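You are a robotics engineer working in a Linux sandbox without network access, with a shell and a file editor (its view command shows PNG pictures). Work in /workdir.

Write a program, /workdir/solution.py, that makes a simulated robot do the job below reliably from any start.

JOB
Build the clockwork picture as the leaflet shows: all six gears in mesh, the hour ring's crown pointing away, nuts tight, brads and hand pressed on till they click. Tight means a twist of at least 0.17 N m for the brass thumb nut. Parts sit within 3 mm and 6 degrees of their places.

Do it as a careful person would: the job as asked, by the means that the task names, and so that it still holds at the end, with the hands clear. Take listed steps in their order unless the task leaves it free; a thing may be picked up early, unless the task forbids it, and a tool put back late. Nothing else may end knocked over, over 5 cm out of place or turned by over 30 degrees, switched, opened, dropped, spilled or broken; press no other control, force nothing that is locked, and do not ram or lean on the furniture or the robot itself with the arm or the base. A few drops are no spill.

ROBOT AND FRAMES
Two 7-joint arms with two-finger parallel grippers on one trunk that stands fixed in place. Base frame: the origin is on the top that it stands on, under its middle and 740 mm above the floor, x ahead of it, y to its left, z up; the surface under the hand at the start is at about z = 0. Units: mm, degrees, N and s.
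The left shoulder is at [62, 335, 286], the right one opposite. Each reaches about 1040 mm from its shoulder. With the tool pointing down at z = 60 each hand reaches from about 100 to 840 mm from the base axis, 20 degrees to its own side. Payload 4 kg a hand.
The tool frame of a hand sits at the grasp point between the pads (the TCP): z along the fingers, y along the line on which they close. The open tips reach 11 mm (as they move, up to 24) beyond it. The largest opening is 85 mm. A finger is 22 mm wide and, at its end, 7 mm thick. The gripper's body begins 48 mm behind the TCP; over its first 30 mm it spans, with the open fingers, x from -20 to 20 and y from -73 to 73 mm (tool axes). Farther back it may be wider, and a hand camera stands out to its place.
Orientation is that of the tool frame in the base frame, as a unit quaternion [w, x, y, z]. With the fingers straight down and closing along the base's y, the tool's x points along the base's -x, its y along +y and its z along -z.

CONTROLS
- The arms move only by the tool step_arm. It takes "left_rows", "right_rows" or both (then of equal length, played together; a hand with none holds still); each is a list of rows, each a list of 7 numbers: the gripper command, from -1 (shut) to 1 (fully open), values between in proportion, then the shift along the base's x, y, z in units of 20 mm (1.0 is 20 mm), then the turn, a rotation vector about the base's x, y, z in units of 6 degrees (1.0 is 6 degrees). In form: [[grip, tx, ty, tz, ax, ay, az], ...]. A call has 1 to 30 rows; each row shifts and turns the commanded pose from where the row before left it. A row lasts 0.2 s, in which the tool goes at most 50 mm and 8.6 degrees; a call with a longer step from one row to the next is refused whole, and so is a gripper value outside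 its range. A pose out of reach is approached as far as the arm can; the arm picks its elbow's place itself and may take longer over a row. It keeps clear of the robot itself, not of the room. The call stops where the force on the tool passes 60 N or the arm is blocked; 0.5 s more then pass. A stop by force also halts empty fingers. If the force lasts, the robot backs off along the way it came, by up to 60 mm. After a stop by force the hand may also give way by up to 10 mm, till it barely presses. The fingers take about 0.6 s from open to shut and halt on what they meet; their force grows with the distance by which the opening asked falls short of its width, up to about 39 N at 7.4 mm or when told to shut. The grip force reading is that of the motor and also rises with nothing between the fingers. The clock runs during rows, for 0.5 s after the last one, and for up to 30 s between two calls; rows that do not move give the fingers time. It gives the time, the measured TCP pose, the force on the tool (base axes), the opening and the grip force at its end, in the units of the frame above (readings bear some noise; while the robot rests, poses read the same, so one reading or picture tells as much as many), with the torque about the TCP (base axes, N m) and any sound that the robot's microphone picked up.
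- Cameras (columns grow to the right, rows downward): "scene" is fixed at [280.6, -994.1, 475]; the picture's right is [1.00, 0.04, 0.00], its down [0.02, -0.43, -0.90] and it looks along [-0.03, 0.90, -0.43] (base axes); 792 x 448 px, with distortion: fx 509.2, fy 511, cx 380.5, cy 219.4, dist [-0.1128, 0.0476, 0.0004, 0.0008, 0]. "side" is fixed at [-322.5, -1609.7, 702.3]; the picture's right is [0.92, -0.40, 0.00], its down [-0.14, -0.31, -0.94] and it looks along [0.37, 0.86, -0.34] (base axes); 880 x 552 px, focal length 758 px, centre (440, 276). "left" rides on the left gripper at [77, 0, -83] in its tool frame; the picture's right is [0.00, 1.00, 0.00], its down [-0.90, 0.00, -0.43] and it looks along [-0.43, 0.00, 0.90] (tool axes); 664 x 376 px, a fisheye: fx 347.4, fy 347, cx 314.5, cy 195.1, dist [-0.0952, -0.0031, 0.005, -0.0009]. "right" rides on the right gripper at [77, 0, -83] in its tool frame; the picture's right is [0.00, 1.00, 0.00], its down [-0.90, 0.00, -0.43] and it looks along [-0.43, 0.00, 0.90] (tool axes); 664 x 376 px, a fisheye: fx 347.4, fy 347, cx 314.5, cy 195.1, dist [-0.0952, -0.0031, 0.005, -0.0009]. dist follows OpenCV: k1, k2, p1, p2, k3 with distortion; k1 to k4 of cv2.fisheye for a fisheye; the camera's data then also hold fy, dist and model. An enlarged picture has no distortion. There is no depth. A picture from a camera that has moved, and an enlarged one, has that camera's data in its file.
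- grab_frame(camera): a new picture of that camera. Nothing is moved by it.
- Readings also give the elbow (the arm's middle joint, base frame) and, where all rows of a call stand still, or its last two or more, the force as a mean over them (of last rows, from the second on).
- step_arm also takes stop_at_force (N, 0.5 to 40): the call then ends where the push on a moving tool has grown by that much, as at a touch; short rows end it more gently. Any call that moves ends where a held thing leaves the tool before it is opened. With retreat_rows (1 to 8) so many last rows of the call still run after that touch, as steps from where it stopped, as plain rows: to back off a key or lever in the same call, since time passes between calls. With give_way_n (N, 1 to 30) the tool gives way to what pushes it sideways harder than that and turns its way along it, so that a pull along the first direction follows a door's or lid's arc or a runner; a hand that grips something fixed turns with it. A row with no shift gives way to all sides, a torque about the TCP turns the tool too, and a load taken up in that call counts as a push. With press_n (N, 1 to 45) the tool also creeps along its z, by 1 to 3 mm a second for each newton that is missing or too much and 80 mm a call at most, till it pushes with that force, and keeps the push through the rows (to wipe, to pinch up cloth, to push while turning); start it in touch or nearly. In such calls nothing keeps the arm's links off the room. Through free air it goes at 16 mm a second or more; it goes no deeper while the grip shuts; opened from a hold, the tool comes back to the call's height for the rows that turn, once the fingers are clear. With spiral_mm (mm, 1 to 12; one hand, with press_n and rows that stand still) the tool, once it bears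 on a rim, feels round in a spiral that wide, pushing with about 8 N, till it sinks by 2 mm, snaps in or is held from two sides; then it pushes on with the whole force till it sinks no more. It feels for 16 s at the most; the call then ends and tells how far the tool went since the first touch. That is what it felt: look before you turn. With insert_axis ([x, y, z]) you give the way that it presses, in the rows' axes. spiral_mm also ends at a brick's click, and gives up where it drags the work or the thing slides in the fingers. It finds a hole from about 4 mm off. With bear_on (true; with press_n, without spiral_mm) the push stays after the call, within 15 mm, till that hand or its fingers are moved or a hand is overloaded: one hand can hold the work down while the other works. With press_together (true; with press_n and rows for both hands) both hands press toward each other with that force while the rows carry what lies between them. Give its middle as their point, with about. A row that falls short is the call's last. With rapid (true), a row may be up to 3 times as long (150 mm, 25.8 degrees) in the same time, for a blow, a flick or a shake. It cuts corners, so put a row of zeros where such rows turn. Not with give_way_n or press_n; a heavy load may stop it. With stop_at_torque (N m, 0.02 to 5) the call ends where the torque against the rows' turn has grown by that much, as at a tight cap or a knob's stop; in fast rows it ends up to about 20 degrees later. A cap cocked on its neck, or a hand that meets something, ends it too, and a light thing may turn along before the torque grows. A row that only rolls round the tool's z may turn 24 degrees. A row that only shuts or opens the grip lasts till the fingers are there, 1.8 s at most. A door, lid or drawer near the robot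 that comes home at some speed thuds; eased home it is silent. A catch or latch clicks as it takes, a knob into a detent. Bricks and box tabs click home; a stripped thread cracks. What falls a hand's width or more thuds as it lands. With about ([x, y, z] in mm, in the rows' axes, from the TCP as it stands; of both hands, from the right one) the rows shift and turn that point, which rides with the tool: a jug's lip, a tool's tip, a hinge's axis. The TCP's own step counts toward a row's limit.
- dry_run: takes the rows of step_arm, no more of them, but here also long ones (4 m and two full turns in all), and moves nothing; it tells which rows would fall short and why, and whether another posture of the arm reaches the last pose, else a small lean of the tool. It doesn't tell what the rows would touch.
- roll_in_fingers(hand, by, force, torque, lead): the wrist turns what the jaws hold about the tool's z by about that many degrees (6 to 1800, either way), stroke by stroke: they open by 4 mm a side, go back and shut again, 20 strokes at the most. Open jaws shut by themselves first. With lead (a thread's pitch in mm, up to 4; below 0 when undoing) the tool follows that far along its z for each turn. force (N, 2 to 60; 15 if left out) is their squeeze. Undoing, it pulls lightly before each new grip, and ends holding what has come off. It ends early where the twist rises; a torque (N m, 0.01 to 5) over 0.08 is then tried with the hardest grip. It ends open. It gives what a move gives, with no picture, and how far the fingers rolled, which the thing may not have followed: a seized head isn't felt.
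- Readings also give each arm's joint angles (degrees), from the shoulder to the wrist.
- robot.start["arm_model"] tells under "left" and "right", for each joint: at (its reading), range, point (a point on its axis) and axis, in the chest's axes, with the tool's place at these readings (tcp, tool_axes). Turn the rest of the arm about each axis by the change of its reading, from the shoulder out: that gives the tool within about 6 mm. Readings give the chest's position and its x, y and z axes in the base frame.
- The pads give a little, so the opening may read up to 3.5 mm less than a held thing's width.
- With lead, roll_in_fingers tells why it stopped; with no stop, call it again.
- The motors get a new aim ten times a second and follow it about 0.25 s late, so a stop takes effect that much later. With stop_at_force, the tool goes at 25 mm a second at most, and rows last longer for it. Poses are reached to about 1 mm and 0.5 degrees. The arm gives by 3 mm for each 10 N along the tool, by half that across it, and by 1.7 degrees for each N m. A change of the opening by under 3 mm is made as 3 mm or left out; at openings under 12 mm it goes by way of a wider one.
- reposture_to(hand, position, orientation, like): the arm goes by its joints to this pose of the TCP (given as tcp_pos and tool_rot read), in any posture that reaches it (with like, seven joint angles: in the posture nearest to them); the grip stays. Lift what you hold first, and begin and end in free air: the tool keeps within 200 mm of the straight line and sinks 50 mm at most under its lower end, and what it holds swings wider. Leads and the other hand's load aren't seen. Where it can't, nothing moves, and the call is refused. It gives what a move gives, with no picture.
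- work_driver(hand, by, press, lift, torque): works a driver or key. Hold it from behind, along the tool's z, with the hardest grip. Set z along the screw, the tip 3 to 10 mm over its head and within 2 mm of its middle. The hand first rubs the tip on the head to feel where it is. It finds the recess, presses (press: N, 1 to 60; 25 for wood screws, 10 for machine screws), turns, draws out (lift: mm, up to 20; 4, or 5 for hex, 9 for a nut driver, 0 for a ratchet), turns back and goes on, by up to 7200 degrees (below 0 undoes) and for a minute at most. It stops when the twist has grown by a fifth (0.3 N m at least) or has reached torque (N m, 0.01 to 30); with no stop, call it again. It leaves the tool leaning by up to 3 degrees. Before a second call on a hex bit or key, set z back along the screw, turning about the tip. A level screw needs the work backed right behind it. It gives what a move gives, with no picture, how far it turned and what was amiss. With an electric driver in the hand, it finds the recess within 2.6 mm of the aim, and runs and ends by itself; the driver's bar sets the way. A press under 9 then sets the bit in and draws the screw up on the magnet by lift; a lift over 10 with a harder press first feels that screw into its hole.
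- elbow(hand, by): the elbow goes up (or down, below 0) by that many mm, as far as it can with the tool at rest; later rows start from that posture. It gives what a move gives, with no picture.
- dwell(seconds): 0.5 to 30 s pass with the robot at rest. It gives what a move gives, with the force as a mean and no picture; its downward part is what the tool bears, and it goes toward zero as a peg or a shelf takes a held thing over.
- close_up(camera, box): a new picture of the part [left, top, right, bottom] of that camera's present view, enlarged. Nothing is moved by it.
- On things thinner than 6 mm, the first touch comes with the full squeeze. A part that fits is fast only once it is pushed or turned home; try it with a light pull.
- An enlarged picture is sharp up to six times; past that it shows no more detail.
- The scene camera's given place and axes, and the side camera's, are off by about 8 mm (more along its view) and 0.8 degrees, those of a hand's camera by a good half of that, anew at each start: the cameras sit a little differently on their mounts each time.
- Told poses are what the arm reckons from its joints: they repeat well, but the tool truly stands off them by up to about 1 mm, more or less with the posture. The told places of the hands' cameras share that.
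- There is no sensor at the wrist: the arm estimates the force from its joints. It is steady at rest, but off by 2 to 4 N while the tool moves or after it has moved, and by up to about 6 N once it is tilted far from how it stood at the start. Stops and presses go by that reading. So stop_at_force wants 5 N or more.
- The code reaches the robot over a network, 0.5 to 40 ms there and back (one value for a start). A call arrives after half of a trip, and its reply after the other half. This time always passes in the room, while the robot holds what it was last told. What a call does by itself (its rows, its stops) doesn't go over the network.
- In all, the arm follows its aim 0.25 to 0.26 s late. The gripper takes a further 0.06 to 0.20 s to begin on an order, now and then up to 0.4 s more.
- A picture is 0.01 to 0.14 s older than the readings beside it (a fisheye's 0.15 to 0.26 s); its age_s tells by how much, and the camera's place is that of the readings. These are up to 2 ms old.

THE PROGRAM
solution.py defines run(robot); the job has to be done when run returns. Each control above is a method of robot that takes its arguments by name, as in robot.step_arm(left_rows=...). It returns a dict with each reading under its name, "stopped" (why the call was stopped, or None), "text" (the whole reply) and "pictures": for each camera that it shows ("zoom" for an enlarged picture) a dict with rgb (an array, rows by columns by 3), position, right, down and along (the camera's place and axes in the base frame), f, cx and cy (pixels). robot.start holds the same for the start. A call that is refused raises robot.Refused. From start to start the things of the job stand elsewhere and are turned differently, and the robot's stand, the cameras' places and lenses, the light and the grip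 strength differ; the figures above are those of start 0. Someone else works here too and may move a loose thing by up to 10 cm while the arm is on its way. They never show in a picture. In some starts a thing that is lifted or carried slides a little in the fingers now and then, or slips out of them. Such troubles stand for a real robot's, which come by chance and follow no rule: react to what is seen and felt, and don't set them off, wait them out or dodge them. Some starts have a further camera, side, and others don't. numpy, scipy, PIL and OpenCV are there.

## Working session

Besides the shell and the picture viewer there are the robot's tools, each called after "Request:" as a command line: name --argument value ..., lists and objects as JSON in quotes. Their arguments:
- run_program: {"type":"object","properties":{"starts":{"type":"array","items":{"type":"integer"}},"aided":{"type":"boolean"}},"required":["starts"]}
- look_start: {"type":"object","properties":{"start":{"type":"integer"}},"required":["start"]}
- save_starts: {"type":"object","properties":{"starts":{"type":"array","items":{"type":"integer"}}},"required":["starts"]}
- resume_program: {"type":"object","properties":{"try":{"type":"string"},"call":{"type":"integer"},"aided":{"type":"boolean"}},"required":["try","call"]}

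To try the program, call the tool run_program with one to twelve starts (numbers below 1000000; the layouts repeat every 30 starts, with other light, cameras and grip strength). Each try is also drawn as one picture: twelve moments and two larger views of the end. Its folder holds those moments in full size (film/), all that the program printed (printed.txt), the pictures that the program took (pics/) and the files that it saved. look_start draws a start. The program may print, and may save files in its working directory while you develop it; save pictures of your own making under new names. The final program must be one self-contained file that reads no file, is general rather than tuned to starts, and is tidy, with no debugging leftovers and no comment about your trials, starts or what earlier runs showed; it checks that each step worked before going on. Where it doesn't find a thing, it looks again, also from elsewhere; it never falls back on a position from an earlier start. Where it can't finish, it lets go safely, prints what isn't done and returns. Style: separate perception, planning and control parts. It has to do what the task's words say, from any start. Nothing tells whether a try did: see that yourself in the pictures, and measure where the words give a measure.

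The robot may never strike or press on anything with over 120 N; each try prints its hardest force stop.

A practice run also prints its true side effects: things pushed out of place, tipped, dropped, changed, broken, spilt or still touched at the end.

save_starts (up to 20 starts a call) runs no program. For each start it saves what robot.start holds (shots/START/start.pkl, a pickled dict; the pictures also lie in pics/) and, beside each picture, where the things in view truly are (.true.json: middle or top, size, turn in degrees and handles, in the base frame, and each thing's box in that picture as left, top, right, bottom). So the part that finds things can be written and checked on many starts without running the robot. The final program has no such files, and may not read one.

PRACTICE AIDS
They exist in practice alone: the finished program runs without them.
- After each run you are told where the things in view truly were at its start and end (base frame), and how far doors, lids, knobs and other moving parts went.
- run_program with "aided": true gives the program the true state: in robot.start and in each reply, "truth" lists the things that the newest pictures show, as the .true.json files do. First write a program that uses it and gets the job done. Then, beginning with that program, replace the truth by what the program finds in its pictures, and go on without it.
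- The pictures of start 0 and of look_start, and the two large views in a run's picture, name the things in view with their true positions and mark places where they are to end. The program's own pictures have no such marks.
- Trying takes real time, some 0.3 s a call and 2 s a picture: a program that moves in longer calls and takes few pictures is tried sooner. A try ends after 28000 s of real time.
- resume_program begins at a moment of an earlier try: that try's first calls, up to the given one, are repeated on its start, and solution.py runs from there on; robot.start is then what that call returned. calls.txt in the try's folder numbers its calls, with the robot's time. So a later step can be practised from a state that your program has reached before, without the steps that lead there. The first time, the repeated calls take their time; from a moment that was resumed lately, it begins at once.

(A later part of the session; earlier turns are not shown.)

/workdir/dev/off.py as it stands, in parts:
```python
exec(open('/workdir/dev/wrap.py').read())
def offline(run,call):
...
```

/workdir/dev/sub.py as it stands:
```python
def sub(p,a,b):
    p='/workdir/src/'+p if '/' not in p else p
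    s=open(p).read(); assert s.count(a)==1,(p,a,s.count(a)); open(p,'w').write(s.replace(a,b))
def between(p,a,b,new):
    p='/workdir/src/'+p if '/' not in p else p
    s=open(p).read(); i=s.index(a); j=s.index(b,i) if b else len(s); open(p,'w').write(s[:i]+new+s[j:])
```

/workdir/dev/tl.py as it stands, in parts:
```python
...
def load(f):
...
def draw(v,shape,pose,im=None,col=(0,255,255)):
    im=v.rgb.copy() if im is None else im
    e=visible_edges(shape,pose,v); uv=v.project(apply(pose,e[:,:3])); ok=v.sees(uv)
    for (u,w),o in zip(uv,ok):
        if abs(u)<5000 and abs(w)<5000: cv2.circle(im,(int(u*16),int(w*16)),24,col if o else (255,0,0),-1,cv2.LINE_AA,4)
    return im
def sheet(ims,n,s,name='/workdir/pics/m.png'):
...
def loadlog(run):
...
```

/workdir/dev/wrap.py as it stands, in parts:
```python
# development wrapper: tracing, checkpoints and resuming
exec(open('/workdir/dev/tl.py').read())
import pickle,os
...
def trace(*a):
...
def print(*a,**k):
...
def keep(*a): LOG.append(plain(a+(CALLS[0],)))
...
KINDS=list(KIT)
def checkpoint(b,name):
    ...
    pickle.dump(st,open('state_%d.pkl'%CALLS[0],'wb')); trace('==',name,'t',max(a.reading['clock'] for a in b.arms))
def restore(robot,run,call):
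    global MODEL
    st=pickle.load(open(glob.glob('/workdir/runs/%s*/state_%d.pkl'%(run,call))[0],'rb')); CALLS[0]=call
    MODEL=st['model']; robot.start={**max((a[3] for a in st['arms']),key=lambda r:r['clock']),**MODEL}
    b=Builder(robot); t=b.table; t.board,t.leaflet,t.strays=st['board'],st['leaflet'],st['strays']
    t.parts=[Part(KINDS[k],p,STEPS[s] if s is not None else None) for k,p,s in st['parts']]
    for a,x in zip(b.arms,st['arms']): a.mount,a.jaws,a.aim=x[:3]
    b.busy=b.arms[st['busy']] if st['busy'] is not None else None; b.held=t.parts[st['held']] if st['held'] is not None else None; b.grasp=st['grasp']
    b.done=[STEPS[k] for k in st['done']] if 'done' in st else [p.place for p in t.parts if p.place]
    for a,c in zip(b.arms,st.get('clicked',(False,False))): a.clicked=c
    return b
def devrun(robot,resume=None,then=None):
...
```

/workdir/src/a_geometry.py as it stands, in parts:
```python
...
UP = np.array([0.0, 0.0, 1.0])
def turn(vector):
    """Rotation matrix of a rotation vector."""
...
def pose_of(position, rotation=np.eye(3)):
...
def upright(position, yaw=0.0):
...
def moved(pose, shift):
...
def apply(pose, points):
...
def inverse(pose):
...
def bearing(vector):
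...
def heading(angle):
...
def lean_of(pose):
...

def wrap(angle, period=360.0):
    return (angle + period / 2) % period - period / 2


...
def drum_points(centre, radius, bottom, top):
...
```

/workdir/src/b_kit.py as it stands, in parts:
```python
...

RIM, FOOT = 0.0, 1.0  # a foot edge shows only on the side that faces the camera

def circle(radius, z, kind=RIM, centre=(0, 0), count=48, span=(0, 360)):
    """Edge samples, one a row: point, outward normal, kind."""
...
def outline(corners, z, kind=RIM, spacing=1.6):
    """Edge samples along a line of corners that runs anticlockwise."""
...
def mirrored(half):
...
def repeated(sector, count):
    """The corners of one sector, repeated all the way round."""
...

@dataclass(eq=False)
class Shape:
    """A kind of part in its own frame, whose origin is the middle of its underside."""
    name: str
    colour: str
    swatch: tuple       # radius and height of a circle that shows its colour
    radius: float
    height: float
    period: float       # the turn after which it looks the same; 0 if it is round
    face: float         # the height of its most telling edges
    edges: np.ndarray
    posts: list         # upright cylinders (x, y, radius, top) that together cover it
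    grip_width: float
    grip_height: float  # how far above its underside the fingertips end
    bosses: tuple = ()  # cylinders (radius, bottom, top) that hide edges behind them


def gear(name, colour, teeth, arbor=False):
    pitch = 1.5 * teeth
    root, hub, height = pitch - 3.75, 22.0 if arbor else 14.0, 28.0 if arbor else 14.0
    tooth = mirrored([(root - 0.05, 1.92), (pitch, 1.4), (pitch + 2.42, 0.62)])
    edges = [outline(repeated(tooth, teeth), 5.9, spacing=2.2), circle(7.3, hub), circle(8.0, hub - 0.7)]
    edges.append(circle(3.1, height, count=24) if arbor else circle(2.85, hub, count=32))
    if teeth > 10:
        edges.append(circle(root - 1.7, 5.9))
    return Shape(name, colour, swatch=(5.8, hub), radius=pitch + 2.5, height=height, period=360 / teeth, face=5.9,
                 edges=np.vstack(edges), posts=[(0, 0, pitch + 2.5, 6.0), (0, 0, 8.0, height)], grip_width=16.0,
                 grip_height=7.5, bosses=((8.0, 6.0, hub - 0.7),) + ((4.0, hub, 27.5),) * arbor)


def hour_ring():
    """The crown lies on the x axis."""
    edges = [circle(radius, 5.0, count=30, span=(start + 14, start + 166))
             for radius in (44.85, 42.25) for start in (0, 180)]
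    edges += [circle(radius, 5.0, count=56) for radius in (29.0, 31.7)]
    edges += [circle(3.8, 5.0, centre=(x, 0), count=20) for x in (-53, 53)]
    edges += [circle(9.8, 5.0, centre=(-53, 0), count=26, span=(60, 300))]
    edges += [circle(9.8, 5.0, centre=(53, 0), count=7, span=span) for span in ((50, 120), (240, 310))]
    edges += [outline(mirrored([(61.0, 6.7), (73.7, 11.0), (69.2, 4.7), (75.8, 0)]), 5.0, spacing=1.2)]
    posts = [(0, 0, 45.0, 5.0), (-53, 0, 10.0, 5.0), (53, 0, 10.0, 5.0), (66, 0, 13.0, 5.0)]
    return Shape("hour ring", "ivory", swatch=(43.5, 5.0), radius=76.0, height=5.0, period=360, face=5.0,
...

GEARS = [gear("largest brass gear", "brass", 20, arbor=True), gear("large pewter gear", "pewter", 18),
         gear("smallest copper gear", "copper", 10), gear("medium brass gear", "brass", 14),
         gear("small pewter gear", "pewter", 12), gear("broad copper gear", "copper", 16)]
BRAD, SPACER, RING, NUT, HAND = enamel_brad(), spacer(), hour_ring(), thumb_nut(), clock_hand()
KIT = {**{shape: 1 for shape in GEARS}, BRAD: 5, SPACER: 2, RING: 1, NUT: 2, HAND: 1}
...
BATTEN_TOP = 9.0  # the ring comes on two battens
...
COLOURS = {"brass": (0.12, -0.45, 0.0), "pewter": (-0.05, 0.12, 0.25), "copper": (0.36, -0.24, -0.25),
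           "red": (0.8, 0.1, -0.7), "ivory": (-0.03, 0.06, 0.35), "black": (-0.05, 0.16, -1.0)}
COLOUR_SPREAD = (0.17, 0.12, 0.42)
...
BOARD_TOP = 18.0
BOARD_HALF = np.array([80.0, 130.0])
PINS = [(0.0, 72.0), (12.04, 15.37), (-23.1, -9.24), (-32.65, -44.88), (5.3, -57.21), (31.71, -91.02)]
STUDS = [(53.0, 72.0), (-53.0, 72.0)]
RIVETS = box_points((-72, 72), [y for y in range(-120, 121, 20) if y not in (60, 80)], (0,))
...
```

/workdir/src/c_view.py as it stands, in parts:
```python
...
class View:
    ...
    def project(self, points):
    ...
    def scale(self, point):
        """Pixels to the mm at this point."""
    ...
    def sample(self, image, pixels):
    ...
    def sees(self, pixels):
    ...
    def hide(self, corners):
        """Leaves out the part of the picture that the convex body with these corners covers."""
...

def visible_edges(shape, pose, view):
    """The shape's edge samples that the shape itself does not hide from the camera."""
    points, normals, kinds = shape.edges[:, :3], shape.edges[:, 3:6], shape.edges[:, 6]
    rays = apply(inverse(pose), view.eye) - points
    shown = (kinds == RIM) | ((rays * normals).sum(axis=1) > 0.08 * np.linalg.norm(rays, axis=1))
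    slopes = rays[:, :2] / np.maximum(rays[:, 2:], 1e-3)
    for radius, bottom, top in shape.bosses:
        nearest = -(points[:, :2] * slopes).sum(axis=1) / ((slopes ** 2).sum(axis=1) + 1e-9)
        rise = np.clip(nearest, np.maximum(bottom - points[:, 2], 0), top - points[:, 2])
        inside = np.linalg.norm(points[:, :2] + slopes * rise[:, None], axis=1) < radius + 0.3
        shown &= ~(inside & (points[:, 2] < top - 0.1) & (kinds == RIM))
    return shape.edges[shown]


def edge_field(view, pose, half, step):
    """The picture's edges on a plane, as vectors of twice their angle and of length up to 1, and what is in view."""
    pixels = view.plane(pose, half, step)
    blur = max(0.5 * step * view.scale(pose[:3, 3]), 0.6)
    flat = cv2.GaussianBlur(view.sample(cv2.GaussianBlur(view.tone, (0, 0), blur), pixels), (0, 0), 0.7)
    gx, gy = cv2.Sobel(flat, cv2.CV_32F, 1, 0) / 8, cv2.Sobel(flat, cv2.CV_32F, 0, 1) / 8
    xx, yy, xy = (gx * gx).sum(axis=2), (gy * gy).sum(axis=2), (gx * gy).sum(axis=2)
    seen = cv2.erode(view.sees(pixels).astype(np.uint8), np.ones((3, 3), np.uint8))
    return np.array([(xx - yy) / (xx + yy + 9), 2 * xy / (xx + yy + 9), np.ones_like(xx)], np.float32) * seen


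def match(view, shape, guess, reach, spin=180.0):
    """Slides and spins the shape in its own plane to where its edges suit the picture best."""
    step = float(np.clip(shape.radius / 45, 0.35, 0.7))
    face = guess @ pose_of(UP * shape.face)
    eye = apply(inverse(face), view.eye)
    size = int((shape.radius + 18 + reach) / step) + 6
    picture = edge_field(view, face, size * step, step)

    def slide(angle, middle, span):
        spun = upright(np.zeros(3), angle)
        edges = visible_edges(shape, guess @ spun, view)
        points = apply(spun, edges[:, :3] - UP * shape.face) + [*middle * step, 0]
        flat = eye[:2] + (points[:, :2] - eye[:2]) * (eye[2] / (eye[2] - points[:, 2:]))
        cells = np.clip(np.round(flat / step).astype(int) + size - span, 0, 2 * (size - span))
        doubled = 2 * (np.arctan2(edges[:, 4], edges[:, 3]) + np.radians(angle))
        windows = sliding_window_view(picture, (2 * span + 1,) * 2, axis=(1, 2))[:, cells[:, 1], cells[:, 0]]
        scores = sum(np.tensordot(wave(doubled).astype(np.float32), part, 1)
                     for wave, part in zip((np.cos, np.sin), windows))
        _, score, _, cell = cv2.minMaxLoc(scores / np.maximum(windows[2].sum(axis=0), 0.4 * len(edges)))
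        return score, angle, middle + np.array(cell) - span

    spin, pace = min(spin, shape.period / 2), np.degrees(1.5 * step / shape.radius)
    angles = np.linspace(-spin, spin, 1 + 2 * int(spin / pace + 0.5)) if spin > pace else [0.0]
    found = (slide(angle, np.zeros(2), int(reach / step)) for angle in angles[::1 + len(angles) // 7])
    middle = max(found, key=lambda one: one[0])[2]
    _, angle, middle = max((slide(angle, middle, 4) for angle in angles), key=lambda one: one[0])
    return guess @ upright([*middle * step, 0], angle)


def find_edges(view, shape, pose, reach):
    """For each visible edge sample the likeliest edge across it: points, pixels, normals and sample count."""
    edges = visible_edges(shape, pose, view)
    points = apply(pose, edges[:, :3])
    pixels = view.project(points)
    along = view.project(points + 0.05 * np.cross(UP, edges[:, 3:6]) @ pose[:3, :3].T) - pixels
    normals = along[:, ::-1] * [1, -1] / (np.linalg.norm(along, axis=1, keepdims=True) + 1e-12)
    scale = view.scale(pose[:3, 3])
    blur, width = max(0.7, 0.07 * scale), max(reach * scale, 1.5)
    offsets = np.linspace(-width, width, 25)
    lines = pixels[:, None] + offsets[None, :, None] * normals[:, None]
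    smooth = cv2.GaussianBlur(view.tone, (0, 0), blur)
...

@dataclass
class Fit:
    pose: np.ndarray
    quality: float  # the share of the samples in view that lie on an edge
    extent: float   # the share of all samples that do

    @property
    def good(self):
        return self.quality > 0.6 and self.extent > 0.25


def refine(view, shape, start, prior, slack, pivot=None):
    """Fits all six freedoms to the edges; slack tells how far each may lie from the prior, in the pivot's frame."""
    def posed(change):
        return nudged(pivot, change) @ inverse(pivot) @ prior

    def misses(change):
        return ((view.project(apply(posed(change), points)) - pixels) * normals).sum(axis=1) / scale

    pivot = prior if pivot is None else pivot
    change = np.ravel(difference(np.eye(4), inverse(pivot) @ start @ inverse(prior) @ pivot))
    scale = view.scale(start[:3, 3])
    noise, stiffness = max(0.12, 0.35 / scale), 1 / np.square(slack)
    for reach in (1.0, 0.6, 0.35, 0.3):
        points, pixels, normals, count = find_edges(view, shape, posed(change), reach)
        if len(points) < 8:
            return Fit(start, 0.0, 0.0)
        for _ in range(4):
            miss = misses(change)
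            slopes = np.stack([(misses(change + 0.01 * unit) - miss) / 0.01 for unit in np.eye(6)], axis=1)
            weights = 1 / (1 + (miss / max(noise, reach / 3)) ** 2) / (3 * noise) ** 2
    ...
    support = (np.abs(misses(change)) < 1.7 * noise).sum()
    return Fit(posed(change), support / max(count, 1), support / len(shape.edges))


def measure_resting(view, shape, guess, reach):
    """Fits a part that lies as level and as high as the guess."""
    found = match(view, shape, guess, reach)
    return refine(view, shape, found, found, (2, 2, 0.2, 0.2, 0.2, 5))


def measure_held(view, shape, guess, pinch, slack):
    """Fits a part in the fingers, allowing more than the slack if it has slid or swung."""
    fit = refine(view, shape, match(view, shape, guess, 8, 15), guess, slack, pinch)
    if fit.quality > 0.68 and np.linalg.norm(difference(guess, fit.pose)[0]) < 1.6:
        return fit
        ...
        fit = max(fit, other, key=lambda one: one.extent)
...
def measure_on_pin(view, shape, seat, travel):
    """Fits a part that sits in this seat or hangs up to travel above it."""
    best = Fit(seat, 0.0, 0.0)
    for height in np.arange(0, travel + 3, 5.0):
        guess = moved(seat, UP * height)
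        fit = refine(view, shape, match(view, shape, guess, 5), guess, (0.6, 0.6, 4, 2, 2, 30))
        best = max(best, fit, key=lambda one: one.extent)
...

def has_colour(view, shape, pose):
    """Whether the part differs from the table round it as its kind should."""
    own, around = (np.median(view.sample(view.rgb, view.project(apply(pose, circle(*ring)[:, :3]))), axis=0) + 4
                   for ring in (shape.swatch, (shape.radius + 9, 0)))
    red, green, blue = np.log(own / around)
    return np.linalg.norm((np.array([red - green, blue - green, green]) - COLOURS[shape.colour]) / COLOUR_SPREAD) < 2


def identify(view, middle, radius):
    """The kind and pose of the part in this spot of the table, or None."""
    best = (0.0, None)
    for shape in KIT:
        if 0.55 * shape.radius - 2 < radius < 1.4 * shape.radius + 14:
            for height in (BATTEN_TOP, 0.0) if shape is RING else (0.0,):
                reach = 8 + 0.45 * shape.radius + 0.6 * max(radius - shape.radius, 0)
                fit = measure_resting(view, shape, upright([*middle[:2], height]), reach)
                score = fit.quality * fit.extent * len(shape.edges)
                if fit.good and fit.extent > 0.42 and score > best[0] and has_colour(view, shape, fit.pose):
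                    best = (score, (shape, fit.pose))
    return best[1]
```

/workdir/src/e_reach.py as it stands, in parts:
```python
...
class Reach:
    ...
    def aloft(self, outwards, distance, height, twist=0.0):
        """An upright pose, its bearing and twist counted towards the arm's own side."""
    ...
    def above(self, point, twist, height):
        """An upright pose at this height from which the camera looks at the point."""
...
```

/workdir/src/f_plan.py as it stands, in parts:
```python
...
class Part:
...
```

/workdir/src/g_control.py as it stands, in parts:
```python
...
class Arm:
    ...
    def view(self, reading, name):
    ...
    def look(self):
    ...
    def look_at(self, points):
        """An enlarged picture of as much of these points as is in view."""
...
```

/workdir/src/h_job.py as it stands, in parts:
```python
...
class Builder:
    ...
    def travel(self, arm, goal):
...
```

View /workdir/pics/m.png

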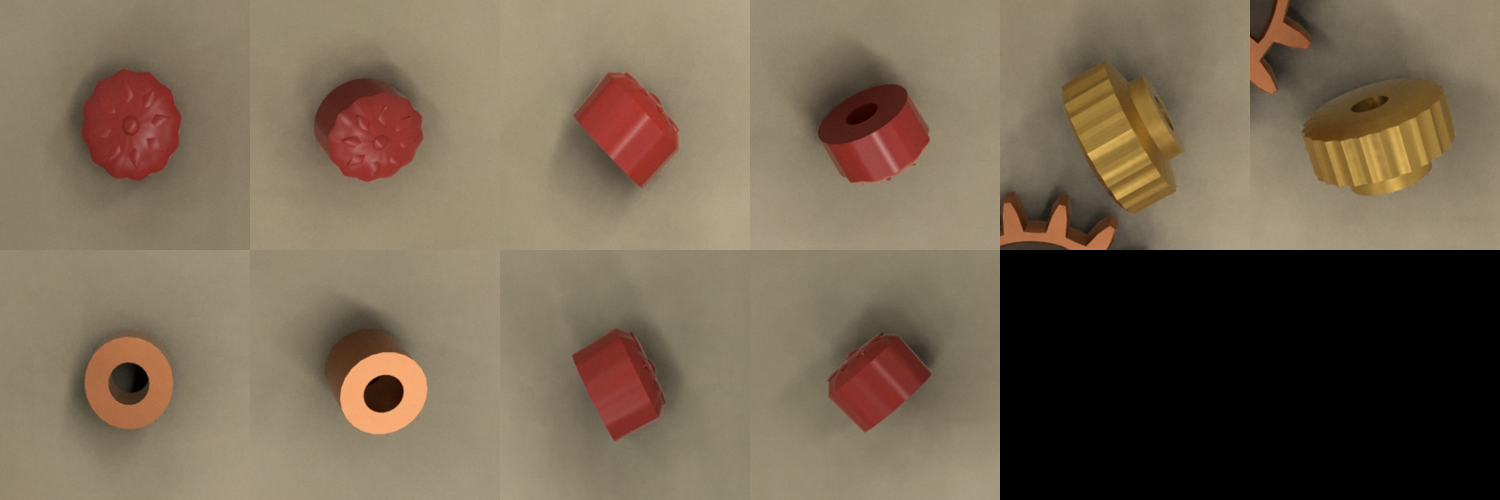

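```bash
cd /workdir && tail -3 runs/026_start4/calls.txt; tail -3 runs/026_start4/trace.txt | cut -c1-150; python - <<'E'
exec(open('dev/sub.py').read())
sub('/workdir/dev/wrap.py','''def restore(robot,run,call):
    global MODEL
    st=pickle.load(open(glob.glob('/workdir/runs/%s*/state_%d.pkl'%(run,call))[0],'rb')); CALLS[0]=call
    MODEL=st['model']; robot.start={**max((a[3] for a in st['arms']),key=lambda r:r['clock']),**MODEL}''','''def restore(robot,run,call,now=None):
    global MODEL
    st=pickle.load(open(glob.glob('/workdir/runs/%s*/state_%d.pkl'%(run,call))[0],'rb')); CALLS[0]=now or call
    MODEL=st['model']
    if now:
        robot.start={**robot.dwell(seconds=0.5),**MODEL}; b=Builder(robot); t=b.table; t.board,t.leaflet,t.strays=st['board'],st['leaflet'],st['strays']
        t.parts=[Part(KINDS[k],p,STEPS[s] if s is not None else None) for k,p,s in st['parts']]
        for a,x in zip(b.arms,st['arms']): a.mount=x[0]
        b.busy=min(b.arms,key=lambda a:a.aim[2,3]); return b
    robot.start={**max((a[3] for a in st['arms']),key=lambda r:r['clock']),**MODEL}''')
E
cat > solution.py <<'E'
exec(open('/workdir/dev/wrap.py').read())
def shots(b):
    t=b.table; arm=b.arms[1]
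    for st in SURVEYS[:4]:
        b.travel(arm,arm.reach.aloft(*st)); keep('wide',arm.look())
    for name,p in [('hand',(185,-290)),('g1',(191,-592)),('g4',(397,-487)),('sp',(379,-637)),('brad',(154,-261)),('nut',(316,-464))]:
        p=np.array([*p,0.])
        for tw,h in ((0,190),(100,130),(-100,130)):
          try:
            b.travel(arm,arm.reach.above(p,tw,h)); keep('fallen',arm.look_at(drum_points(p,70 if name=='hand' else 45,0,25)),name,p)
          except Setback as why: trace(name,why)
    for x in arm.robot.grab_frame(camera='scene')['truth']: trace(x)
    checkpoint(b,'scattered')
def run(robot): devrun(robot,('025_start4',94,300),shots)
E
```

```text
298 639.4 s close_up
299 645.3 s step_arm
300 645.4 s close_up
[298]     blob [ 169. -272.] 31.38 None
[298] the broad copper gear was not where it had been
[300]   lies broad copper gear left [ 325.93 -211.2    -0.04   -0.04    0.02  -11.57] 0.0 0.0 [ -82.74  528.01    1.96 -105.08   34.99]
```

Request:
resume_program --try "026_start4" --call 300 --aided true

```text
start 4: the program ran to its end; ended at 794 s after 57 calls; force stops 0; side effects: none; picture: runs/027_start4/film.png
truly, at the start (base frame, mm): largest brass gear middle [144.0, 25.0, 14.0], turned -136.0 degrees; large pewter gear middle [128.0, -456.0, 7.0], turned -116.0 degrees; smallest copper gear middle [292.0, 184.0, 7.0], turned -169.0 degrees; medium brass gear middle [121.0, -136.0, 7.0], turned -94.0 degrees; small pewter gear middle [316.0, -327.0, 7.0], turned 108.0 degrees; broad copper gear middle [311.0, -218.0, 7.0], turned -31.0 degrees; copper spacer middle [233.0, 199.0, 7.0], turned 161.0 degrees; copper spacer middle [400.0, 352.0, 7.0], turned -95.0 degrees; hour ring middle [265.0, 302.0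, 12.0], turned 0.0 degrees; enamel brad middle [300.0, -389.0, 6.0], turned -167.0 degrees; enamel brad middle [164.0, -55.0, 6.0], turned -39.0 degrees; enamel brad middle [460.0, -170.0, 6.0], turned 146.0 degrees; enamel brad middle [447.0, 30.0, 6.0], turned -123.0 degrees; enamel brad middle [169.0, 369.0, 6.0], turned 131.0 degrees; brass thumb nut middle [318.0, 486.0, 7.0], turned 3.0 degrees; brass thumb nut middle [364.0, 198.0, 7.0], turned 39.0 degrees
truly, at the end (base frame, mm): largest brass gear middle [191.0, -592.0, 14.0], turned -173.0 degrees; large pewter gear middle [127.0, -456.0, 7.0], turned -118.0 degrees; smallest copper gear middle [292.0, 184.0, 7.0], turned -169.0 degrees; medium brass gear middle [397.0, -487.0, 7.0], turned 96.0 degrees; small pewter gear middle [316.0, -327.0, 7.0], turned 108.0 degrees; broad copper gear middle [383.0, -265.0, 7.0], turned -32.0 degrees; copper spacer middle [231.0, -390.0, 7.0], turned 121.0 degrees; copper spacer middle [379.0, -637.0, 8.0], turned -39.0 degrees; hour ring middle [265.0, 302.0, 12.0], turned 0.0 degrees; enamel brad middle [290.0, -400.0, 8.0], turned 154.0 degrees; enamel brad middle [168.0, -49.0, 6.0], turned -38.0 degrees; enamel brad middle [479.0, -314.0, 6.0], turned -48.0 degrees; enamel brad middle [447.0, 310.0, 8.0], turned 86.0 degrees; enamel brad middle [154.0, -261.0, 8.0], turned -93.0 degrees; brass thumb nut middle [316.0, -464.0, 13.0], turned -28.0 degrees; brass thumb nut middle [385.0, -310.0, 13.0], turned 147.0 degrees
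[357] DONE 0
```

```bash
cd /workdir && grep -v "tilt': 0" runs/027_start4/trace.txt | cut -c1-170; python - <<'E'
exec(open('dev/tl.py').read())
L=[x for x in loadlog('027_start4') if x[0]=='fallen']
def crop(v,p,r=26):
    c=v.project(p+UP*6); k=int(r*v.scale(p)); im=np.pad(v.rgb,((k,k),(k,k),(0,0))); u,w=np.clip(c,0,v.rgb.shape[1::-1]).astype(int); return im[w:w+2*k,u:u+2*k]
sheet([crop(e[1],e[3],dict(hand=75,g1=40,g4=32).get(e[2],20)) for e in L],6,260)
print([(e[2],e[-1]) for e in L])
E
```

```text
[356] {'name': 'medium brass gear', 'centre': [397.0, -487.0, 7.0], 'size': [47.0, 46.0, 14.0], 'yaw': 96.0, 'tilt': 180, 'foot_top_z': [0.0, 14.0]}
[356] {'name': 'copper spacer', 'centre': [231.0, -390.0, 7.0], 'size': [15.0, 15.0, 14.0], 'yaw': 121.0, 'tilt': 180, 'foot_top_z': [0.0, 14.0]}
[356] {'name': 'copper spacer', 'centre': [379.0, -637.0, 8.0], 'size': [15.0, 15.0, 14.0], 'yaw': -39.0, 'tilt': 90, 'foot_top_z': [-1.0, 16.0]}
[356] {'name': 'enamel brad', 'centre': [290.0, -400.0, 8.0], 'size': [16.0, 16.0, 11.0], 'yaw': 154.0, 'tilt': 90, 'foot_top_z': [-2.0, 19.0]}
[356] {'name': 'enamel brad', 'centre': [447.0, 310.0, 8.0], 'size': [16.0, 16.0, 11.0], 'yaw': 86.0, 'tilt': 90, 'foot_top_z': [-3.0, 19.0]}
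[356] {'name': 'enamel brad', 'centre': [154.0, -261.0, 8.0], 'size': [16.0, 16.0, 11.0], 'yaw': -93.0, 'tilt': 90, 'foot_top_z': [-1.0, 18.0]}
[356] {'name': 'brass thumb nut', 'centre': [316.0, -464.0, 13.0], 'size': [25.0, 25.0, 14.0], 'yaw': -28.0, 'tilt': 90, 'foot_top_z': [-2.0, 27.0]}
[356] {'name': 'brass thumb nut', 'centre': [385.0, -310.0, 13.0], 'size': [25.0, 25.0, 14.0], 'yaw': 147.0, 'tilt': 90, 'foot_top_z': [-4.0, 29.0]}
[356] == scattered t 791.1
[357] DONE 0
[('hand', 314), ('hand', 316), ('hand', 319), ('g1', 322), ('g1', 324), ('g1', 327), ('g4', 329), ('g4', 331), ('g4', 334), ('sp', 336), ('sp', 338), ('sp', 341), ('brad', 343), ('brad', 345), ('brad', 348), ('nut', 350), ('nut', 352), ('nut', 355)]
```

View /workdir/pics/m.png

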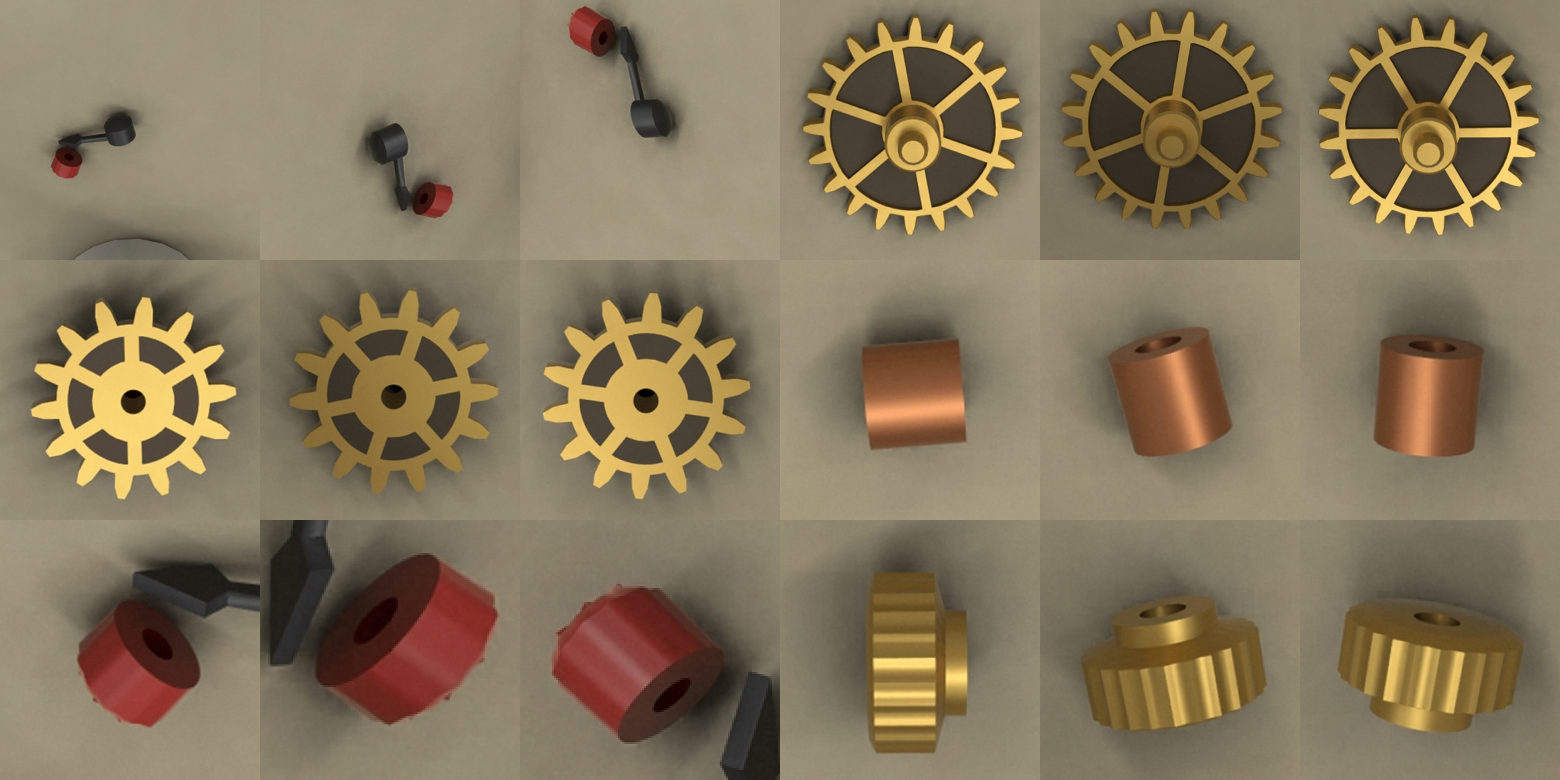

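```bash
cd /workdir && cp -r src dev/src_v025 && python - <<'E'
exec(open('dev/sub.py').read())
f='b_kit.py'
sub(f,"RIM, FOOT = 0.0, 1.0  # a foot edge shows only on the side that faces the camera","RIM, TOP, UNDER = 0.0, 1.0, -1.0  # an edge shows from all sides, or only from above or below")
between(f,'@dataclass(eq=False)\nclass Shape','GEARS = [','''@dataclass(eq=False)
class Shape:
    """A kind of part in its own frame, whose origin is the middle of its underside."""
    name: str
    colour: str
    swatch: tuple       # radius and height of a circle that shows its colour
    radius: float
    height: float
    period: float       # the turn after which it looks the same; 0 if it is round
    face: float         # the height of its most telling edges
    edges: np.ndarray
    posts: list         # upright cylinders (x, y, radius, top) that together cover it
    grip_width: float
    grip_height: float  # how far above its underside the fingertips end
    drums: tuple = ()   # solid cylinders (radius, bottom, top) round its axis; the first is its waist
    tumbles: tuple = ()  # the lean, and the roll round its axis, of each way in which it may lie after a fall

    @property
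    def waist(self):
        return UP * (np.mean(self.drums[0][1:]) if self.drums else 0)

    def lying(self, point, rotation):
        """Its pose when it is turned like this and lies on a level surface, its waist over this point of it."""
        hull = np.vstack([self.edges[:, :3], UP * 0, UP * self.height])
        return pose_of(point - np.r_[rotation[:2] @ self.waist, (hull @ rotation[2]).min()], rotation)

    def attitudes(self, fallen):
        return [np.eye(3)] + [turn([0, lean, 0]) @ turn(UP * roll) for lean, roll in self.tumbles if fallen]


def gear(name, colour, teeth, arbor=False):
    pitch = 1.5 * teeth
    root, hub, height = pitch - 3.75, 22.0 if arbor else 14.0, 28.0 if arbor else 14.0
    rim = repeated(mirrored([(root - 0.05, 1.92), (pitch, 1.4), (pitch + 2.42, 0.62)]), teeth)
    edges = [circle(7.3, hub, TOP), circle(8.0, hub - 0.7), circle(2.4, 0, UNDER, count=32)]
    edges.append(circle(3.1, height, TOP, count=24) if arbor else circle(2.85, hub, TOP, count=32))
    for z, kind in ((5.9, TOP), (0.1, UNDER)):
        edges += [outline(rim, z, kind, spacing=2.2)] + [circle(root - 1.7, z, kind)] * (teeth > 10)
    return Shape(name, colour, swatch=(5.8, hub), radius=pitch + 2.5, height=height, period=360 / teeth, face=5.9,
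                 edges=np.vstack(edges), posts=[(0, 0, pitch + 2.5, 6.0), (0, 0, 8.0, height)], grip_width=16.0,
                 grip_height=7.5, drums=((pitch + 2.2, 0, 6), (8.0, 6, hub - 0.7), (4.0, hub, height - 0.5)),
                 tumbles=((180, 0), (142, 0) if arbor else (90, 180 / teeth)))


def hour_ring():
    """The crown lies on the x axis."""
    edges = [circle(radius, 5.0, count=30, span=(start + 14, start + 166))
             for radius in (44.85, 42.25) for start in (0, 180)]
    edges += [circle(radius, 5.0, count=56) for radius in (29.0, 31.7)]
    edges += [circle(3.8, 5.0, centre=(x, 0), count=20) for x in (-53, 53)]
    edges += [circle(9.8, 5.0, centre=(-53, 0), count=26, span=(60, 300))]
    edges += [circle(9.8, 5.0, centre=(53, 0), count=7, span=span) for span in ((50, 120), (240, 310))]
    edges += [outline(mirrored([(61.0, 6.7), (73.7, 11.0), (69.2, 4.7), (75.8, 0)]), 5.0, spacing=1.2)]
    posts = [(0, 0, 45.0, 5.0), (-53, 0, 10.0, 5.0), (53, 0, 10.0, 5.0), (66, 0, 13.0, 5.0)]
    return Shape("hour ring", "ivory", swatch=(43.5, 5.0), radius=76.0, height=5.0, period=360, face=5.0,
                 edges=np.vstack(edges), posts=posts, grip_width=19.6, grip_height=0.7)


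def enamel_brad():
    rosette = repeated([(8.25, 0), (7.53, 2.02)], 12)
    edges = [outline(rosette, 8.2, spacing=1.0), circle(8.0, 0), circle(1.3, 10.4, TOP, count=12),
             circle(2.2, 0, UNDER, count=20)]
    return Shape("enamel brad", "red", swatch=(4.0, 9.5), radius=8.3, height=11.0, period=30, face=8.2,
                 edges=np.vstack(edges), posts=[(0, 0, 8.3, 11.0)], grip_width=16.0, grip_height=2.0,
                 drums=((8.0, 0, 8.2),), tumbles=((90, 0), (180, 0)))


def spacer():
    edges = [circle(7.5, 14.0), circle(7.5, 0), circle(3.45, 14.0, TOP, count=40), circle(3.45, 0, UNDER, count=40)]
    return Shape("copper spacer", "copper", swatch=(5.5, 14.0), radius=7.5, height=14.0, period=0, face=14.0,
                 edges=np.vstack(edges), posts=[(0, 0, 7.5, 14.0)], grip_width=15.0, grip_height=3.5,
                 drums=((7.5, 0, 14),), tumbles=((90, 0),))


def thumb_nut():
    knurl = repeated([(12.82, 0), (12.1, 1.59)], 24)
    edges = [outline(knurl, 12.95), outline(knurl, 4.4), circle(7.3, 0), circle(3.34, 14.0, TOP),
             circle(3.34, 0, UNDER)]
    return Shape("brass thumb nut", "brass", swatch=(7.0, 14.0), radius=12.8, height=14.0, period=15, face=13.0,
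                 edges=np.vstack(edges), posts=[(0, 0, 12.8, 14.0)], grip_width=25.0, grip_height=3.5,
                 drums=((12.5, 4.4, 12.95), (7.3, 0, 4.4)), tumbles=((90, 0), (180, 0), (39, 0)))


def clock_hand():
    """The pointer lies on the x axis."""
    pointer = mirrored([(8.5, 1.6), (22.7, 1.25), (25.5, 5.0), (37.5, 0)])
    edges = [circle(8.0, 9.0), circle(8.0, 0, count=32), outline(pointer, 2.0, TOP, spacing=1.2),
             outline(pointer, 0, UNDER, spacing=1.2)]
    return Shape("clock hand", "black", swatch=(4.0, 10.5), radius=38.0, height=11.0, period=360, face=9.0,
                 edges=np.vstack(edges), posts=[(0, 0, 8.0, 11.0), (16, 0, 8.0, 2.0), (30, 0, 8.0, 2.0)],
                 grip_width=16.0, grip_height=2.5, drums=((8.0, 0, 9),),
                 tumbles=((90, 83), (90, -83), (90, 180), (180, 0), (166, 0)))


''')
sub(f,"BOARD_HALF = np.array([80.0, 130.0])\n","BOARD_HALF = np.array([80.0, 130.0])\nBOARD_BLOCKS = [(*BOARD_HALF, BOARD_TOP), (91.0, 61.0, 10.0), (41.0, 141.0, 10.0)]  # half sizes and tops, with its cleats\n")
sub('a_geometry.py','''def wrap(angle''','''def overturned(pose):
    return lean_of(pose) > 25


def aslant(pose):
    """Whether the z axis points neither up nor down."""
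    return 10 < lean_of(pose) < 170


def spun(pose, point, angle):
    """The pose turned about the upright line through this point."""
    return upright(point, angle) @ moved(pose, -point)


def wrap(angle''')
f='c_view.py'
between(f,'def visible_edges','def edge_field','''def visible_edges(shape, pose, view):
    """Points and tangents, in the shape's frame, of those of its edges that it does not itself hide."""
    eye = apply(inverse(pose), view.eye)
    points, tangents, kinds = shape.edges[:, :3], np.cross(UP, shape.edges[:, 3:6]), shape.edges[:, 6]
    rays = (eye - points) / np.linalg.norm(eye - points, axis=1, keepdims=True)
    shown = kinds * rays[:, 2] > -0.1
    way = points + rays * np.geomspace(1, 32, 12)[:, None, None]
    off, height = np.hypot(way[..., 0], way[..., 1]), way[..., 2]
    for radius, bottom, top in shape.drums:
        shown &= ~((off < radius - 0.5) & (height > bottom + 0.2) & (height < top - 0.2)).any(axis=0)
    if not shape.drums or np.hypot(*eye[:2]) < 1.3 * abs(eye[2]):
        return points[shown], tangents[shown]
    radius, bottom, top = shape.drums[0]
    graze = np.degrees(np.arccos(min(radius / np.hypot(*eye[:2]), 1)))
    flanks = [heading(bearing(eye) + side * graze) * radius + UP * z
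              for side in (-1, 1) for z in np.arange(bottom + 0.8, top - 0.5, 0.7)]
    return np.vstack([points[shown], flanks]), np.vstack([tangents[shown], [UP] * len(flanks)])


''')
between(f,'def match(','@dataclass\nclass Fit','''def match(view, shape, guess, reach, spin=180.0):
    """Slides and spins the shape on the level to where its edges suit the picture best."""
    step = float(np.clip(shape.radius / 45, 0.35, 0.7))
    centre = apply(guess, shape.waist if overturned(guess) else UP * shape.face)
    eye = view.eye - centre
    size = int((shape.radius + 18 + reach) / step) + 6
    picture = edge_field(view, pose_of(centre), size * step, step)

    def posed(angle, middle):
        return moved(spun(guess, centre, angle), [*middle * step, 0])

    def flatten(pose, points):
        points = apply(pose, points) - centre
        return eye[:2] + (points[:, :2] - eye[:2]) * (eye[2] / (eye[2] - points[:, 2:]))

    def slide(angle, middle, span):
        pose = posed(angle, middle)
        points, tangents = visible_edges(shape, pose, view)
        flat = flatten(pose, points)
        along = flatten(pose, points + 0.1 * tangents) - flat
        doubled = 2 * np.arctan2(along[:, 0], -along[:, 1])
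        cells = np.clip(np.round(flat / step).astype(int) + size - span, 0, 2 * (size - span))
        windows = sliding_window_view(picture, (2 * span + 1,) * 2, axis=(1, 2))[:, cells[:, 1], cells[:, 0]]
        scores = sum(np.tensordot(wave(doubled).astype(np.float32), part, 1)
                     for wave, part in zip((np.cos, np.sin), windows))
        _, score, _, cell = cv2.minMaxLoc(scores / np.maximum(windows[2].sum(axis=0), 0.4 * len(points)))
        return score, angle, middle + np.array(cell) - span

    spin = spin if aslant(guess) else min(spin, shape.period / 2)
    pace = np.degrees(1.5 * step / shape.radius)
    angles = np.linspace(-spin, spin, 1 + 2 * int(spin / pace + 0.5)) if spin > pace else [0.0]
    few = angles[::1 + len(angles) // (36 if aslant(guess) else 7)]
    middle = max((slide(angle, np.zeros(2), int(reach / step)) for angle in few), key=lambda one: one[0])[2]
    return posed(*max((slide(angle, middle, 4) for angle in angles), key=lambda one: one[0])[1:])


def find_edges(view, shape, pose, reach):
    """For each visible sample the likeliest edge across it: points, pixels, normals, and which samples are in view."""
    own, tangents = visible_edges(shape, pose, view)
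    pixels = view.project(apply(pose, own))
    along = view.project(apply(pose, own + 0.05 * tangents)) - pixels
    normals = along[:, ::-1] * [1, -1] / (np.linalg.norm(along, axis=1, keepdims=True) + 1e-12)
    scale = view.scale(pose[:3, 3])
    blur, width = max(0.7, 0.07 * scale), max(reach * scale, 1.5)
    offsets = np.linspace(-width, width, 25)
    lines = pixels[:, None] + offsets[None, :, None] * normals[:, None]
    smooth = cv2.GaussianBlur(view.tone, (0, 0), blur)
    lead = normals[:, None] * blur
    strength = np.linalg.norm(view.sample(smooth, lines + lead) - view.sample(smooth, lines - lead), axis=2)
    before, here, after = strength[:, :-2], strength[:, 1:-1], strength[:, 2:]
    merit = here * (here >= before) * (here > after) * (1 - 0.7 * (offsets[1:-1] / width) ** 2)
    peak = (np.arange(len(own)), merit.argmax(axis=1))
    fine = 0.5 * (before[peak] - after[peak]) / np.minimum(before[peak] - 2 * here[peak] + after[peak], -1e-6)
    found = pixels + normals * (offsets[1:-1][peak[1]] + fine * (offsets[1] - offsets[0]))[:, None]
    seen = view.sees(lines[:, ::12]).all(axis=1)
    good = seen & (merit[peak] > 2.5)
    return own[good], found[good], normals[good], seen


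''')
between(f,'@dataclass\nclass Fit','def refine','''@dataclass
class Fit:
    pose: np.ndarray
    support: int = 0      # how many samples lie on an edge
    quality: float = 0.0  # their share of the samples in view
    extent: float = 0.0   # their share of the samples that face the camera

    @property
    def good(self):
        return self.quality > 0.6 and self.extent > 0.3


''')
sub(f,"points, pixels, normals, count = find_edges","points, pixels, normals, seen = find_edges")
sub(f,"return Fit(start, 0.0, 0.0)","return Fit(start)")
sub(f,"return Fit(posed(change), support / max(count, 1), support / len(shape.edges))","return Fit(posed(change), support, support / seen.sum(), support / len(seen))")
sub(f,"best = Fit(seat, 0.0, 0.0)","best = Fit(seat)")
sub(f,"match(view, shape, guess, 5), guess, (0.6","match(view, shape, guess, 5, 25), guess, (0.6")
between(f,'def measure_resting','def measure_held','''def measure_resting(view, shape, guess, reach):
    """Fits a part that lies as the guess does; one that has fallen may lie a little otherwise."""
    found = match(view, shape, guess, reach)
    settled = lean_of(guess) < 2 and guess[2, 3] < BATTEN_TOP + 3
    slack = (2, 2, 0.2, 0.2, 0.2, 5) if settled else (2, 2, 0.5, 4, 4, 8)
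    return refine(view, shape, found, found, slack, pose_of(apply(found, shape.waist)))


''')
between(f,'def has_colour',None,'''def has_colour(view, shape, pose):
    """Whether the part differs from the table round it as its kind should."""
    middle = apply(pose, shape.waist)
    swatch = apply(pose, circle(*shape.swatch)[:, :3])
    if overturned(pose):
        swatch = circle(3.5, 0)[:, :3] + middle if aslant(pose) else apply(pose, circle(5.5, 0)[:, :3])
    table = circle(shape.radius + 9, 0, centre=middle[:2])[:, :3]
    own, around = (np.median(view.sample(view.rgb, view.project(points)), axis=0) + 4 for points in (swatch, table))
    red, green, blue = np.log(own / around)
    return np.linalg.norm((np.array([red - green, blue - green, green]) - COLOURS[shape.colour]) / COLOUR_SPREAD) < 2


def locate(view, shape, points, reach, fallen):
    """The best fit of this kind of part lying near any of these points; None if none will do."""
    fits = [measure_resting(view, shape, shape.lying(point, attitude), reach)
            for point in points for attitude in shape.attitudes(fallen)]
    best = max(fits, key=lambda fit: fit.quality * fit.extent)
    trace("      fits", shape.name, [(round(lean_of(fit.pose)), int(fit.support), round(fit.quality, 2), round(fit.extent, 2)) for fit in fits]) if fallen else None
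    return best if best.good and best.extent > 0.5 else None


def identify(view, middle, radius, lost=None):
    """The kind and pose of the part in this spot of the table, or None; the lost kind may lie any way up."""
    best = (0.0, None)
    for shape in KIT:
        if (0.4 if shape is lost else 0.55) * shape.radius - 2 < radius < 1.4 * shape.radius + 14:
            points = [np.r_[middle[:2], height] for height in ((BATTEN_TOP, 0.0) if shape is RING else (0.0,))]
            reach = 8 + 0.45 * shape.radius + 0.6 * max(radius - shape.radius, 0)
            fit = locate(view, shape, points, reach, shape is lost)
            if fit and fit.quality * fit.support > best[0] and has_colour(view, shape, fit.pose):
                best = (fit.quality * fit.support, (shape, fit.pose))
    return best[1]
''')
sub('/workdir/dev/tl.py',"e=visible_edges(shape,pose,v); uv","e=visible_edges(shape,pose,v)[0]; uv")
E
cat > dev/t6.py <<'E'
exec(open('dev/tl.py').read())
def trace(*a): print(*a)
S=dict(hand=HAND,g1=GEARS[0],g4=GEARS[3],sp=SPACER,brad=BRAD,nut=NUT)
items=[(e[1],S[e[2]],e[3] if e[2]!='hand' else np.array([180,-280,0.])) for e in loadlog('027_start4') if e[0]=='fallen']
items+=[(e[1],[s for s in KIT if s.name==e[2]][0],e[3][:3,3]) for e in loadlog('026_start4') if e[0]=='fallen']
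items+=[(e[1],NUT,np.array([264,191,0.])) for e in loadlog('025_start6') if e[0]=='lies' and e[-1] in (456,462)]
ims=[]
for v,s,p in items:
    t=time.time(); r=identify(v,p,min(s.radius,22 if s is HAND else 99)*1.15,s)
    print('   ->',r and r[0].name,r and apply(r[1],r[0].waist),r and round(bearing(r[1][:,2])),round(time.time()-t,1))
    im=draw(v,*r) if r else v.rgb
    c=v.project(p+UP*6); k=int(max(20,s.radius+8)*v.scale(p)); im=np.pad(im,((k,k),(k,k),(0,0))); u,w=np.clip(c,0,v.rgb.shape[1::-1]).astype(int); ims.append(im[w:w+2*k,u:u+2*k])
sheet(ims,6,260)
E
python dev/t6.py 2>&1 | sed 's/np.float64//g' | cut -c1-210
```

```text
      fits clock hand [(0, 41, (0.34), (0.34)), (91, 116, (0.8), (0.8)), (89, 89, (0.64), (0.64)), (89, 69, (0.5), (0.5)), (177, 52, (0.45), (0.45)), (166, 57, (0.5), (0.5))]
   -> clock hand [ 184.8 -283.8    8. ] 31 1.4
      fits clock hand [(0, 47, (0.39), (0.39)), (91, 99, (0.68), (0.68)), (88, 66, (0.47), (0.47)), (90, 61, (0.44), (0.44)), (178, 43, (0.37), (0.37)), (166, 49, (0.43), (0.43))]
   -> clock hand [ 185.28 -284.1     7.94] 31 1.3
      fits clock hand [(0, 55, (0.45), (0.45)), (91, 105, (0.72), (0.72)), (92, 85, (0.61), (0.61)), (92, 77, (0.55), (0.55)), (178, 50, (0.44), (0.44)), (168, 43, (0.38), (0.38))]
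   -> clock hand [ 184.88 -284.16    7.95] 31 1.2
      fits largest brass gear [(0, 304, (0.87), (0.87)), (179, 66, (0.25), (0.25)), (141, 102, (0.39), (0.39))]
   -> largest brass gear [ 190.35 -591.96    2.91] -41 0.9
      fits largest brass gear [(0, 313, (0.9), (0.9)), (179, 55, (0.21), (0.21)), (142, 93, (0.36), (0.36))]
   -> largest brass gear [ 190.05 -591.92    2.86] -169 0.9
      fits largest brass gear [(0, 300, (0.86), (0.86)), (178, 55, (0.21), (0.21)), (144, 93, (0.36), (0.36))]
   -> largest brass gear [ 189.98 -591.9     2.91] 31 0.8
      fits medium brass gear [(0, 103, (0.34), (0.34)), (177, 84, (0.41), (0.41)), (90, 74, (0.2), (0.2))]
   -> None None None 0.9
      fits medium brass gear [(0, 96, (0.32), (0.32)), (177, 78, (0.39), (0.38)), (94, 42, (0.14), (0.14))]
   -> None None None 0.9
      fits medium brass gear [(0, 94, (0.32), (0.31)), (176, 60, (0.31), (0.29)), (89, 43, (0.14), (0.14))]
   -> None None None 0.8
      fits copper spacer [(0, 31, (0.27), (0.27)), (90, 149, (0.87), (0.87))]
   -> copper spacer [ 378.56 -637.31    7.53] 51 0.2
      fits copper spacer [(0, 41, (0.35), (0.35)), (90, 147, (0.95), (0.95))]
   -> copper spacer [ 378.74 -637.25    7.42] 51 0.3
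      fits copper spacer [(0, 25, (0.22), (0.22)), (90, 144, (0.93), (0.93))]
   -> copper spacer [ 378.57 -636.93    7.36] -129 0.3
      fits enamel brad [(0, 32, (0.36), (0.36)), (90, 81, (0.69), (0.69)), (178, 34, (0.35), (0.35))]
   -> enamel brad [ 154.54 -262.23    8.04] 177 0.3
      fits enamel brad [(0, 29, (0.33), (0.33)), (90, 71, (0.61), (0.61)), (178, 26, (0.27), (0.27))]
   -> enamel brad [ 155.   -262.16    8.09] 178 0.3
      fits enamel brad [(0, 33, (0.38), (0.38)), (90, 73, (0.63), (0.63)), (179, 44, (0.46), (0.46))]
   -> enamel brad [ 154.92 -262.32    8.01] 178 0.3
      fits brass thumb nut [(0, 34, (0.28), (0.28)), (91, 206, (0.85), (0.85)), (179, 55, (0.32), (0.32)), (41, 48, (0.29), (0.29))]
   -> brass thumb nut [ 316.34 -463.51   12.63] 63 0.8
      fits brass thumb nut [(0, 30, (0.25), (0.25)), (91, 116, (0.48), (0.48)), (178, 54, (0.32), (0.32)), (37, 47, (0.38), (0.38))]
   -> None None None 0.8
      fits brass thumb nut [(0, 35, (0.29), (0.29)), (90, 137, (0.79), (0.79)), (177, 51, (0.3), (0.3)), (41, 41, (0.33), (0.33))]
   -> brass thumb nut [ 316.33 -463.1    12.7 ] 63 0.8
      fits enamel brad [(0, 69, (0.64), (0.64)), (91, 39, (0.32), (0.32)), (180, 46, (0.43), (0.43))]
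   -> enamel brad [ 478.07 -314.47    4.13] 95 0.3
      fits enamel brad [(0, 85, (0.96), (0.96)), (89, 35, (0.32), (0.32)), (180, 62, (0.64), (0.64))]
   -> enamel brad [ 477.63 -314.46    4.13] 170 0.3
      fits enamel brad [(0, 28, (0.26), (0.26)), (91, 56, (0.42), (0.42)), (179, 38, (0.36), (0.36))]
   -> None None None 0.3
      fits enamel brad [(0, 26, (0.3), (0.3)), (90, 88, (0.76), (0.76)), (178, 31, (0.32), (0.32))]
   -> enamel brad [ 289.06 -399.14    8.17] -117 0.4
      fits brass thumb nut [(0, 30, (0.25), (0.25)), (91, 161, (0.88), (0.88)), (178, 59, (0.35), (0.35)), (38, 48, (0.34), (0.34))]
   -> brass thumb nut [ 385.42 -309.19   12.72] 56 0.8
      fits brass thumb nut [(0, 35, (0.29), (0.29)), (90, 134, (0.77), (0.77)), (179, 52, (0.31), (0.31)), (41, 37, (0.3), (0.3))]
   -> brass thumb nut [ 385.45 -308.88   12.79] 56 0.8
      fits copper spacer [(0, 94, (0.87), (0.82)), (90, 52, (0.34), (0.34))]
   -> copper spacer [ 230.25 -389.76    7.  ] 75 0.3
      fits copper spacer [(0, 114, (0.98), (0.98)), (90, 72, (0.46), (0.46))]
   -> copper spacer [ 230.29 -389.8     6.99] 92 0.3
      fits enamel brad [(0, 22, (0.23), (0.23)), (91, 73, (0.67), (0.67)), (178, 22, (0.22), (0.22))]
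   -> enamel brad [444.86 309.65   8.03] -4 0.4
      fits enamel brad [(0, 20, (0.23), (0.23)), (88, 83, (0.63), (0.63)), (178, 24, (0.25), (0.25))]
   -> enamel brad [445.26 309.41   8.17] 178 0.3
      fits brass thumb nut [(0, 65, (0.53), (0.53)), (89, 109, (0.47), (0.47)), (180, 140, (0.82), (0.82)), (37, 36, (0.3), (0.3))]
   -> brass thumb nut [264.32 190.63   5.6 ] -173 0.8
      fits brass thumb nut [(0, 60, (0.49), (0.49)), (89, 95, (0.41), (0.41)), (180, 138, (0.81), (0.81)), (37, 35, (0.29), (0.29))]
   -> brass thumb nut [263.5  190.7    5.62] 13 0.7
```

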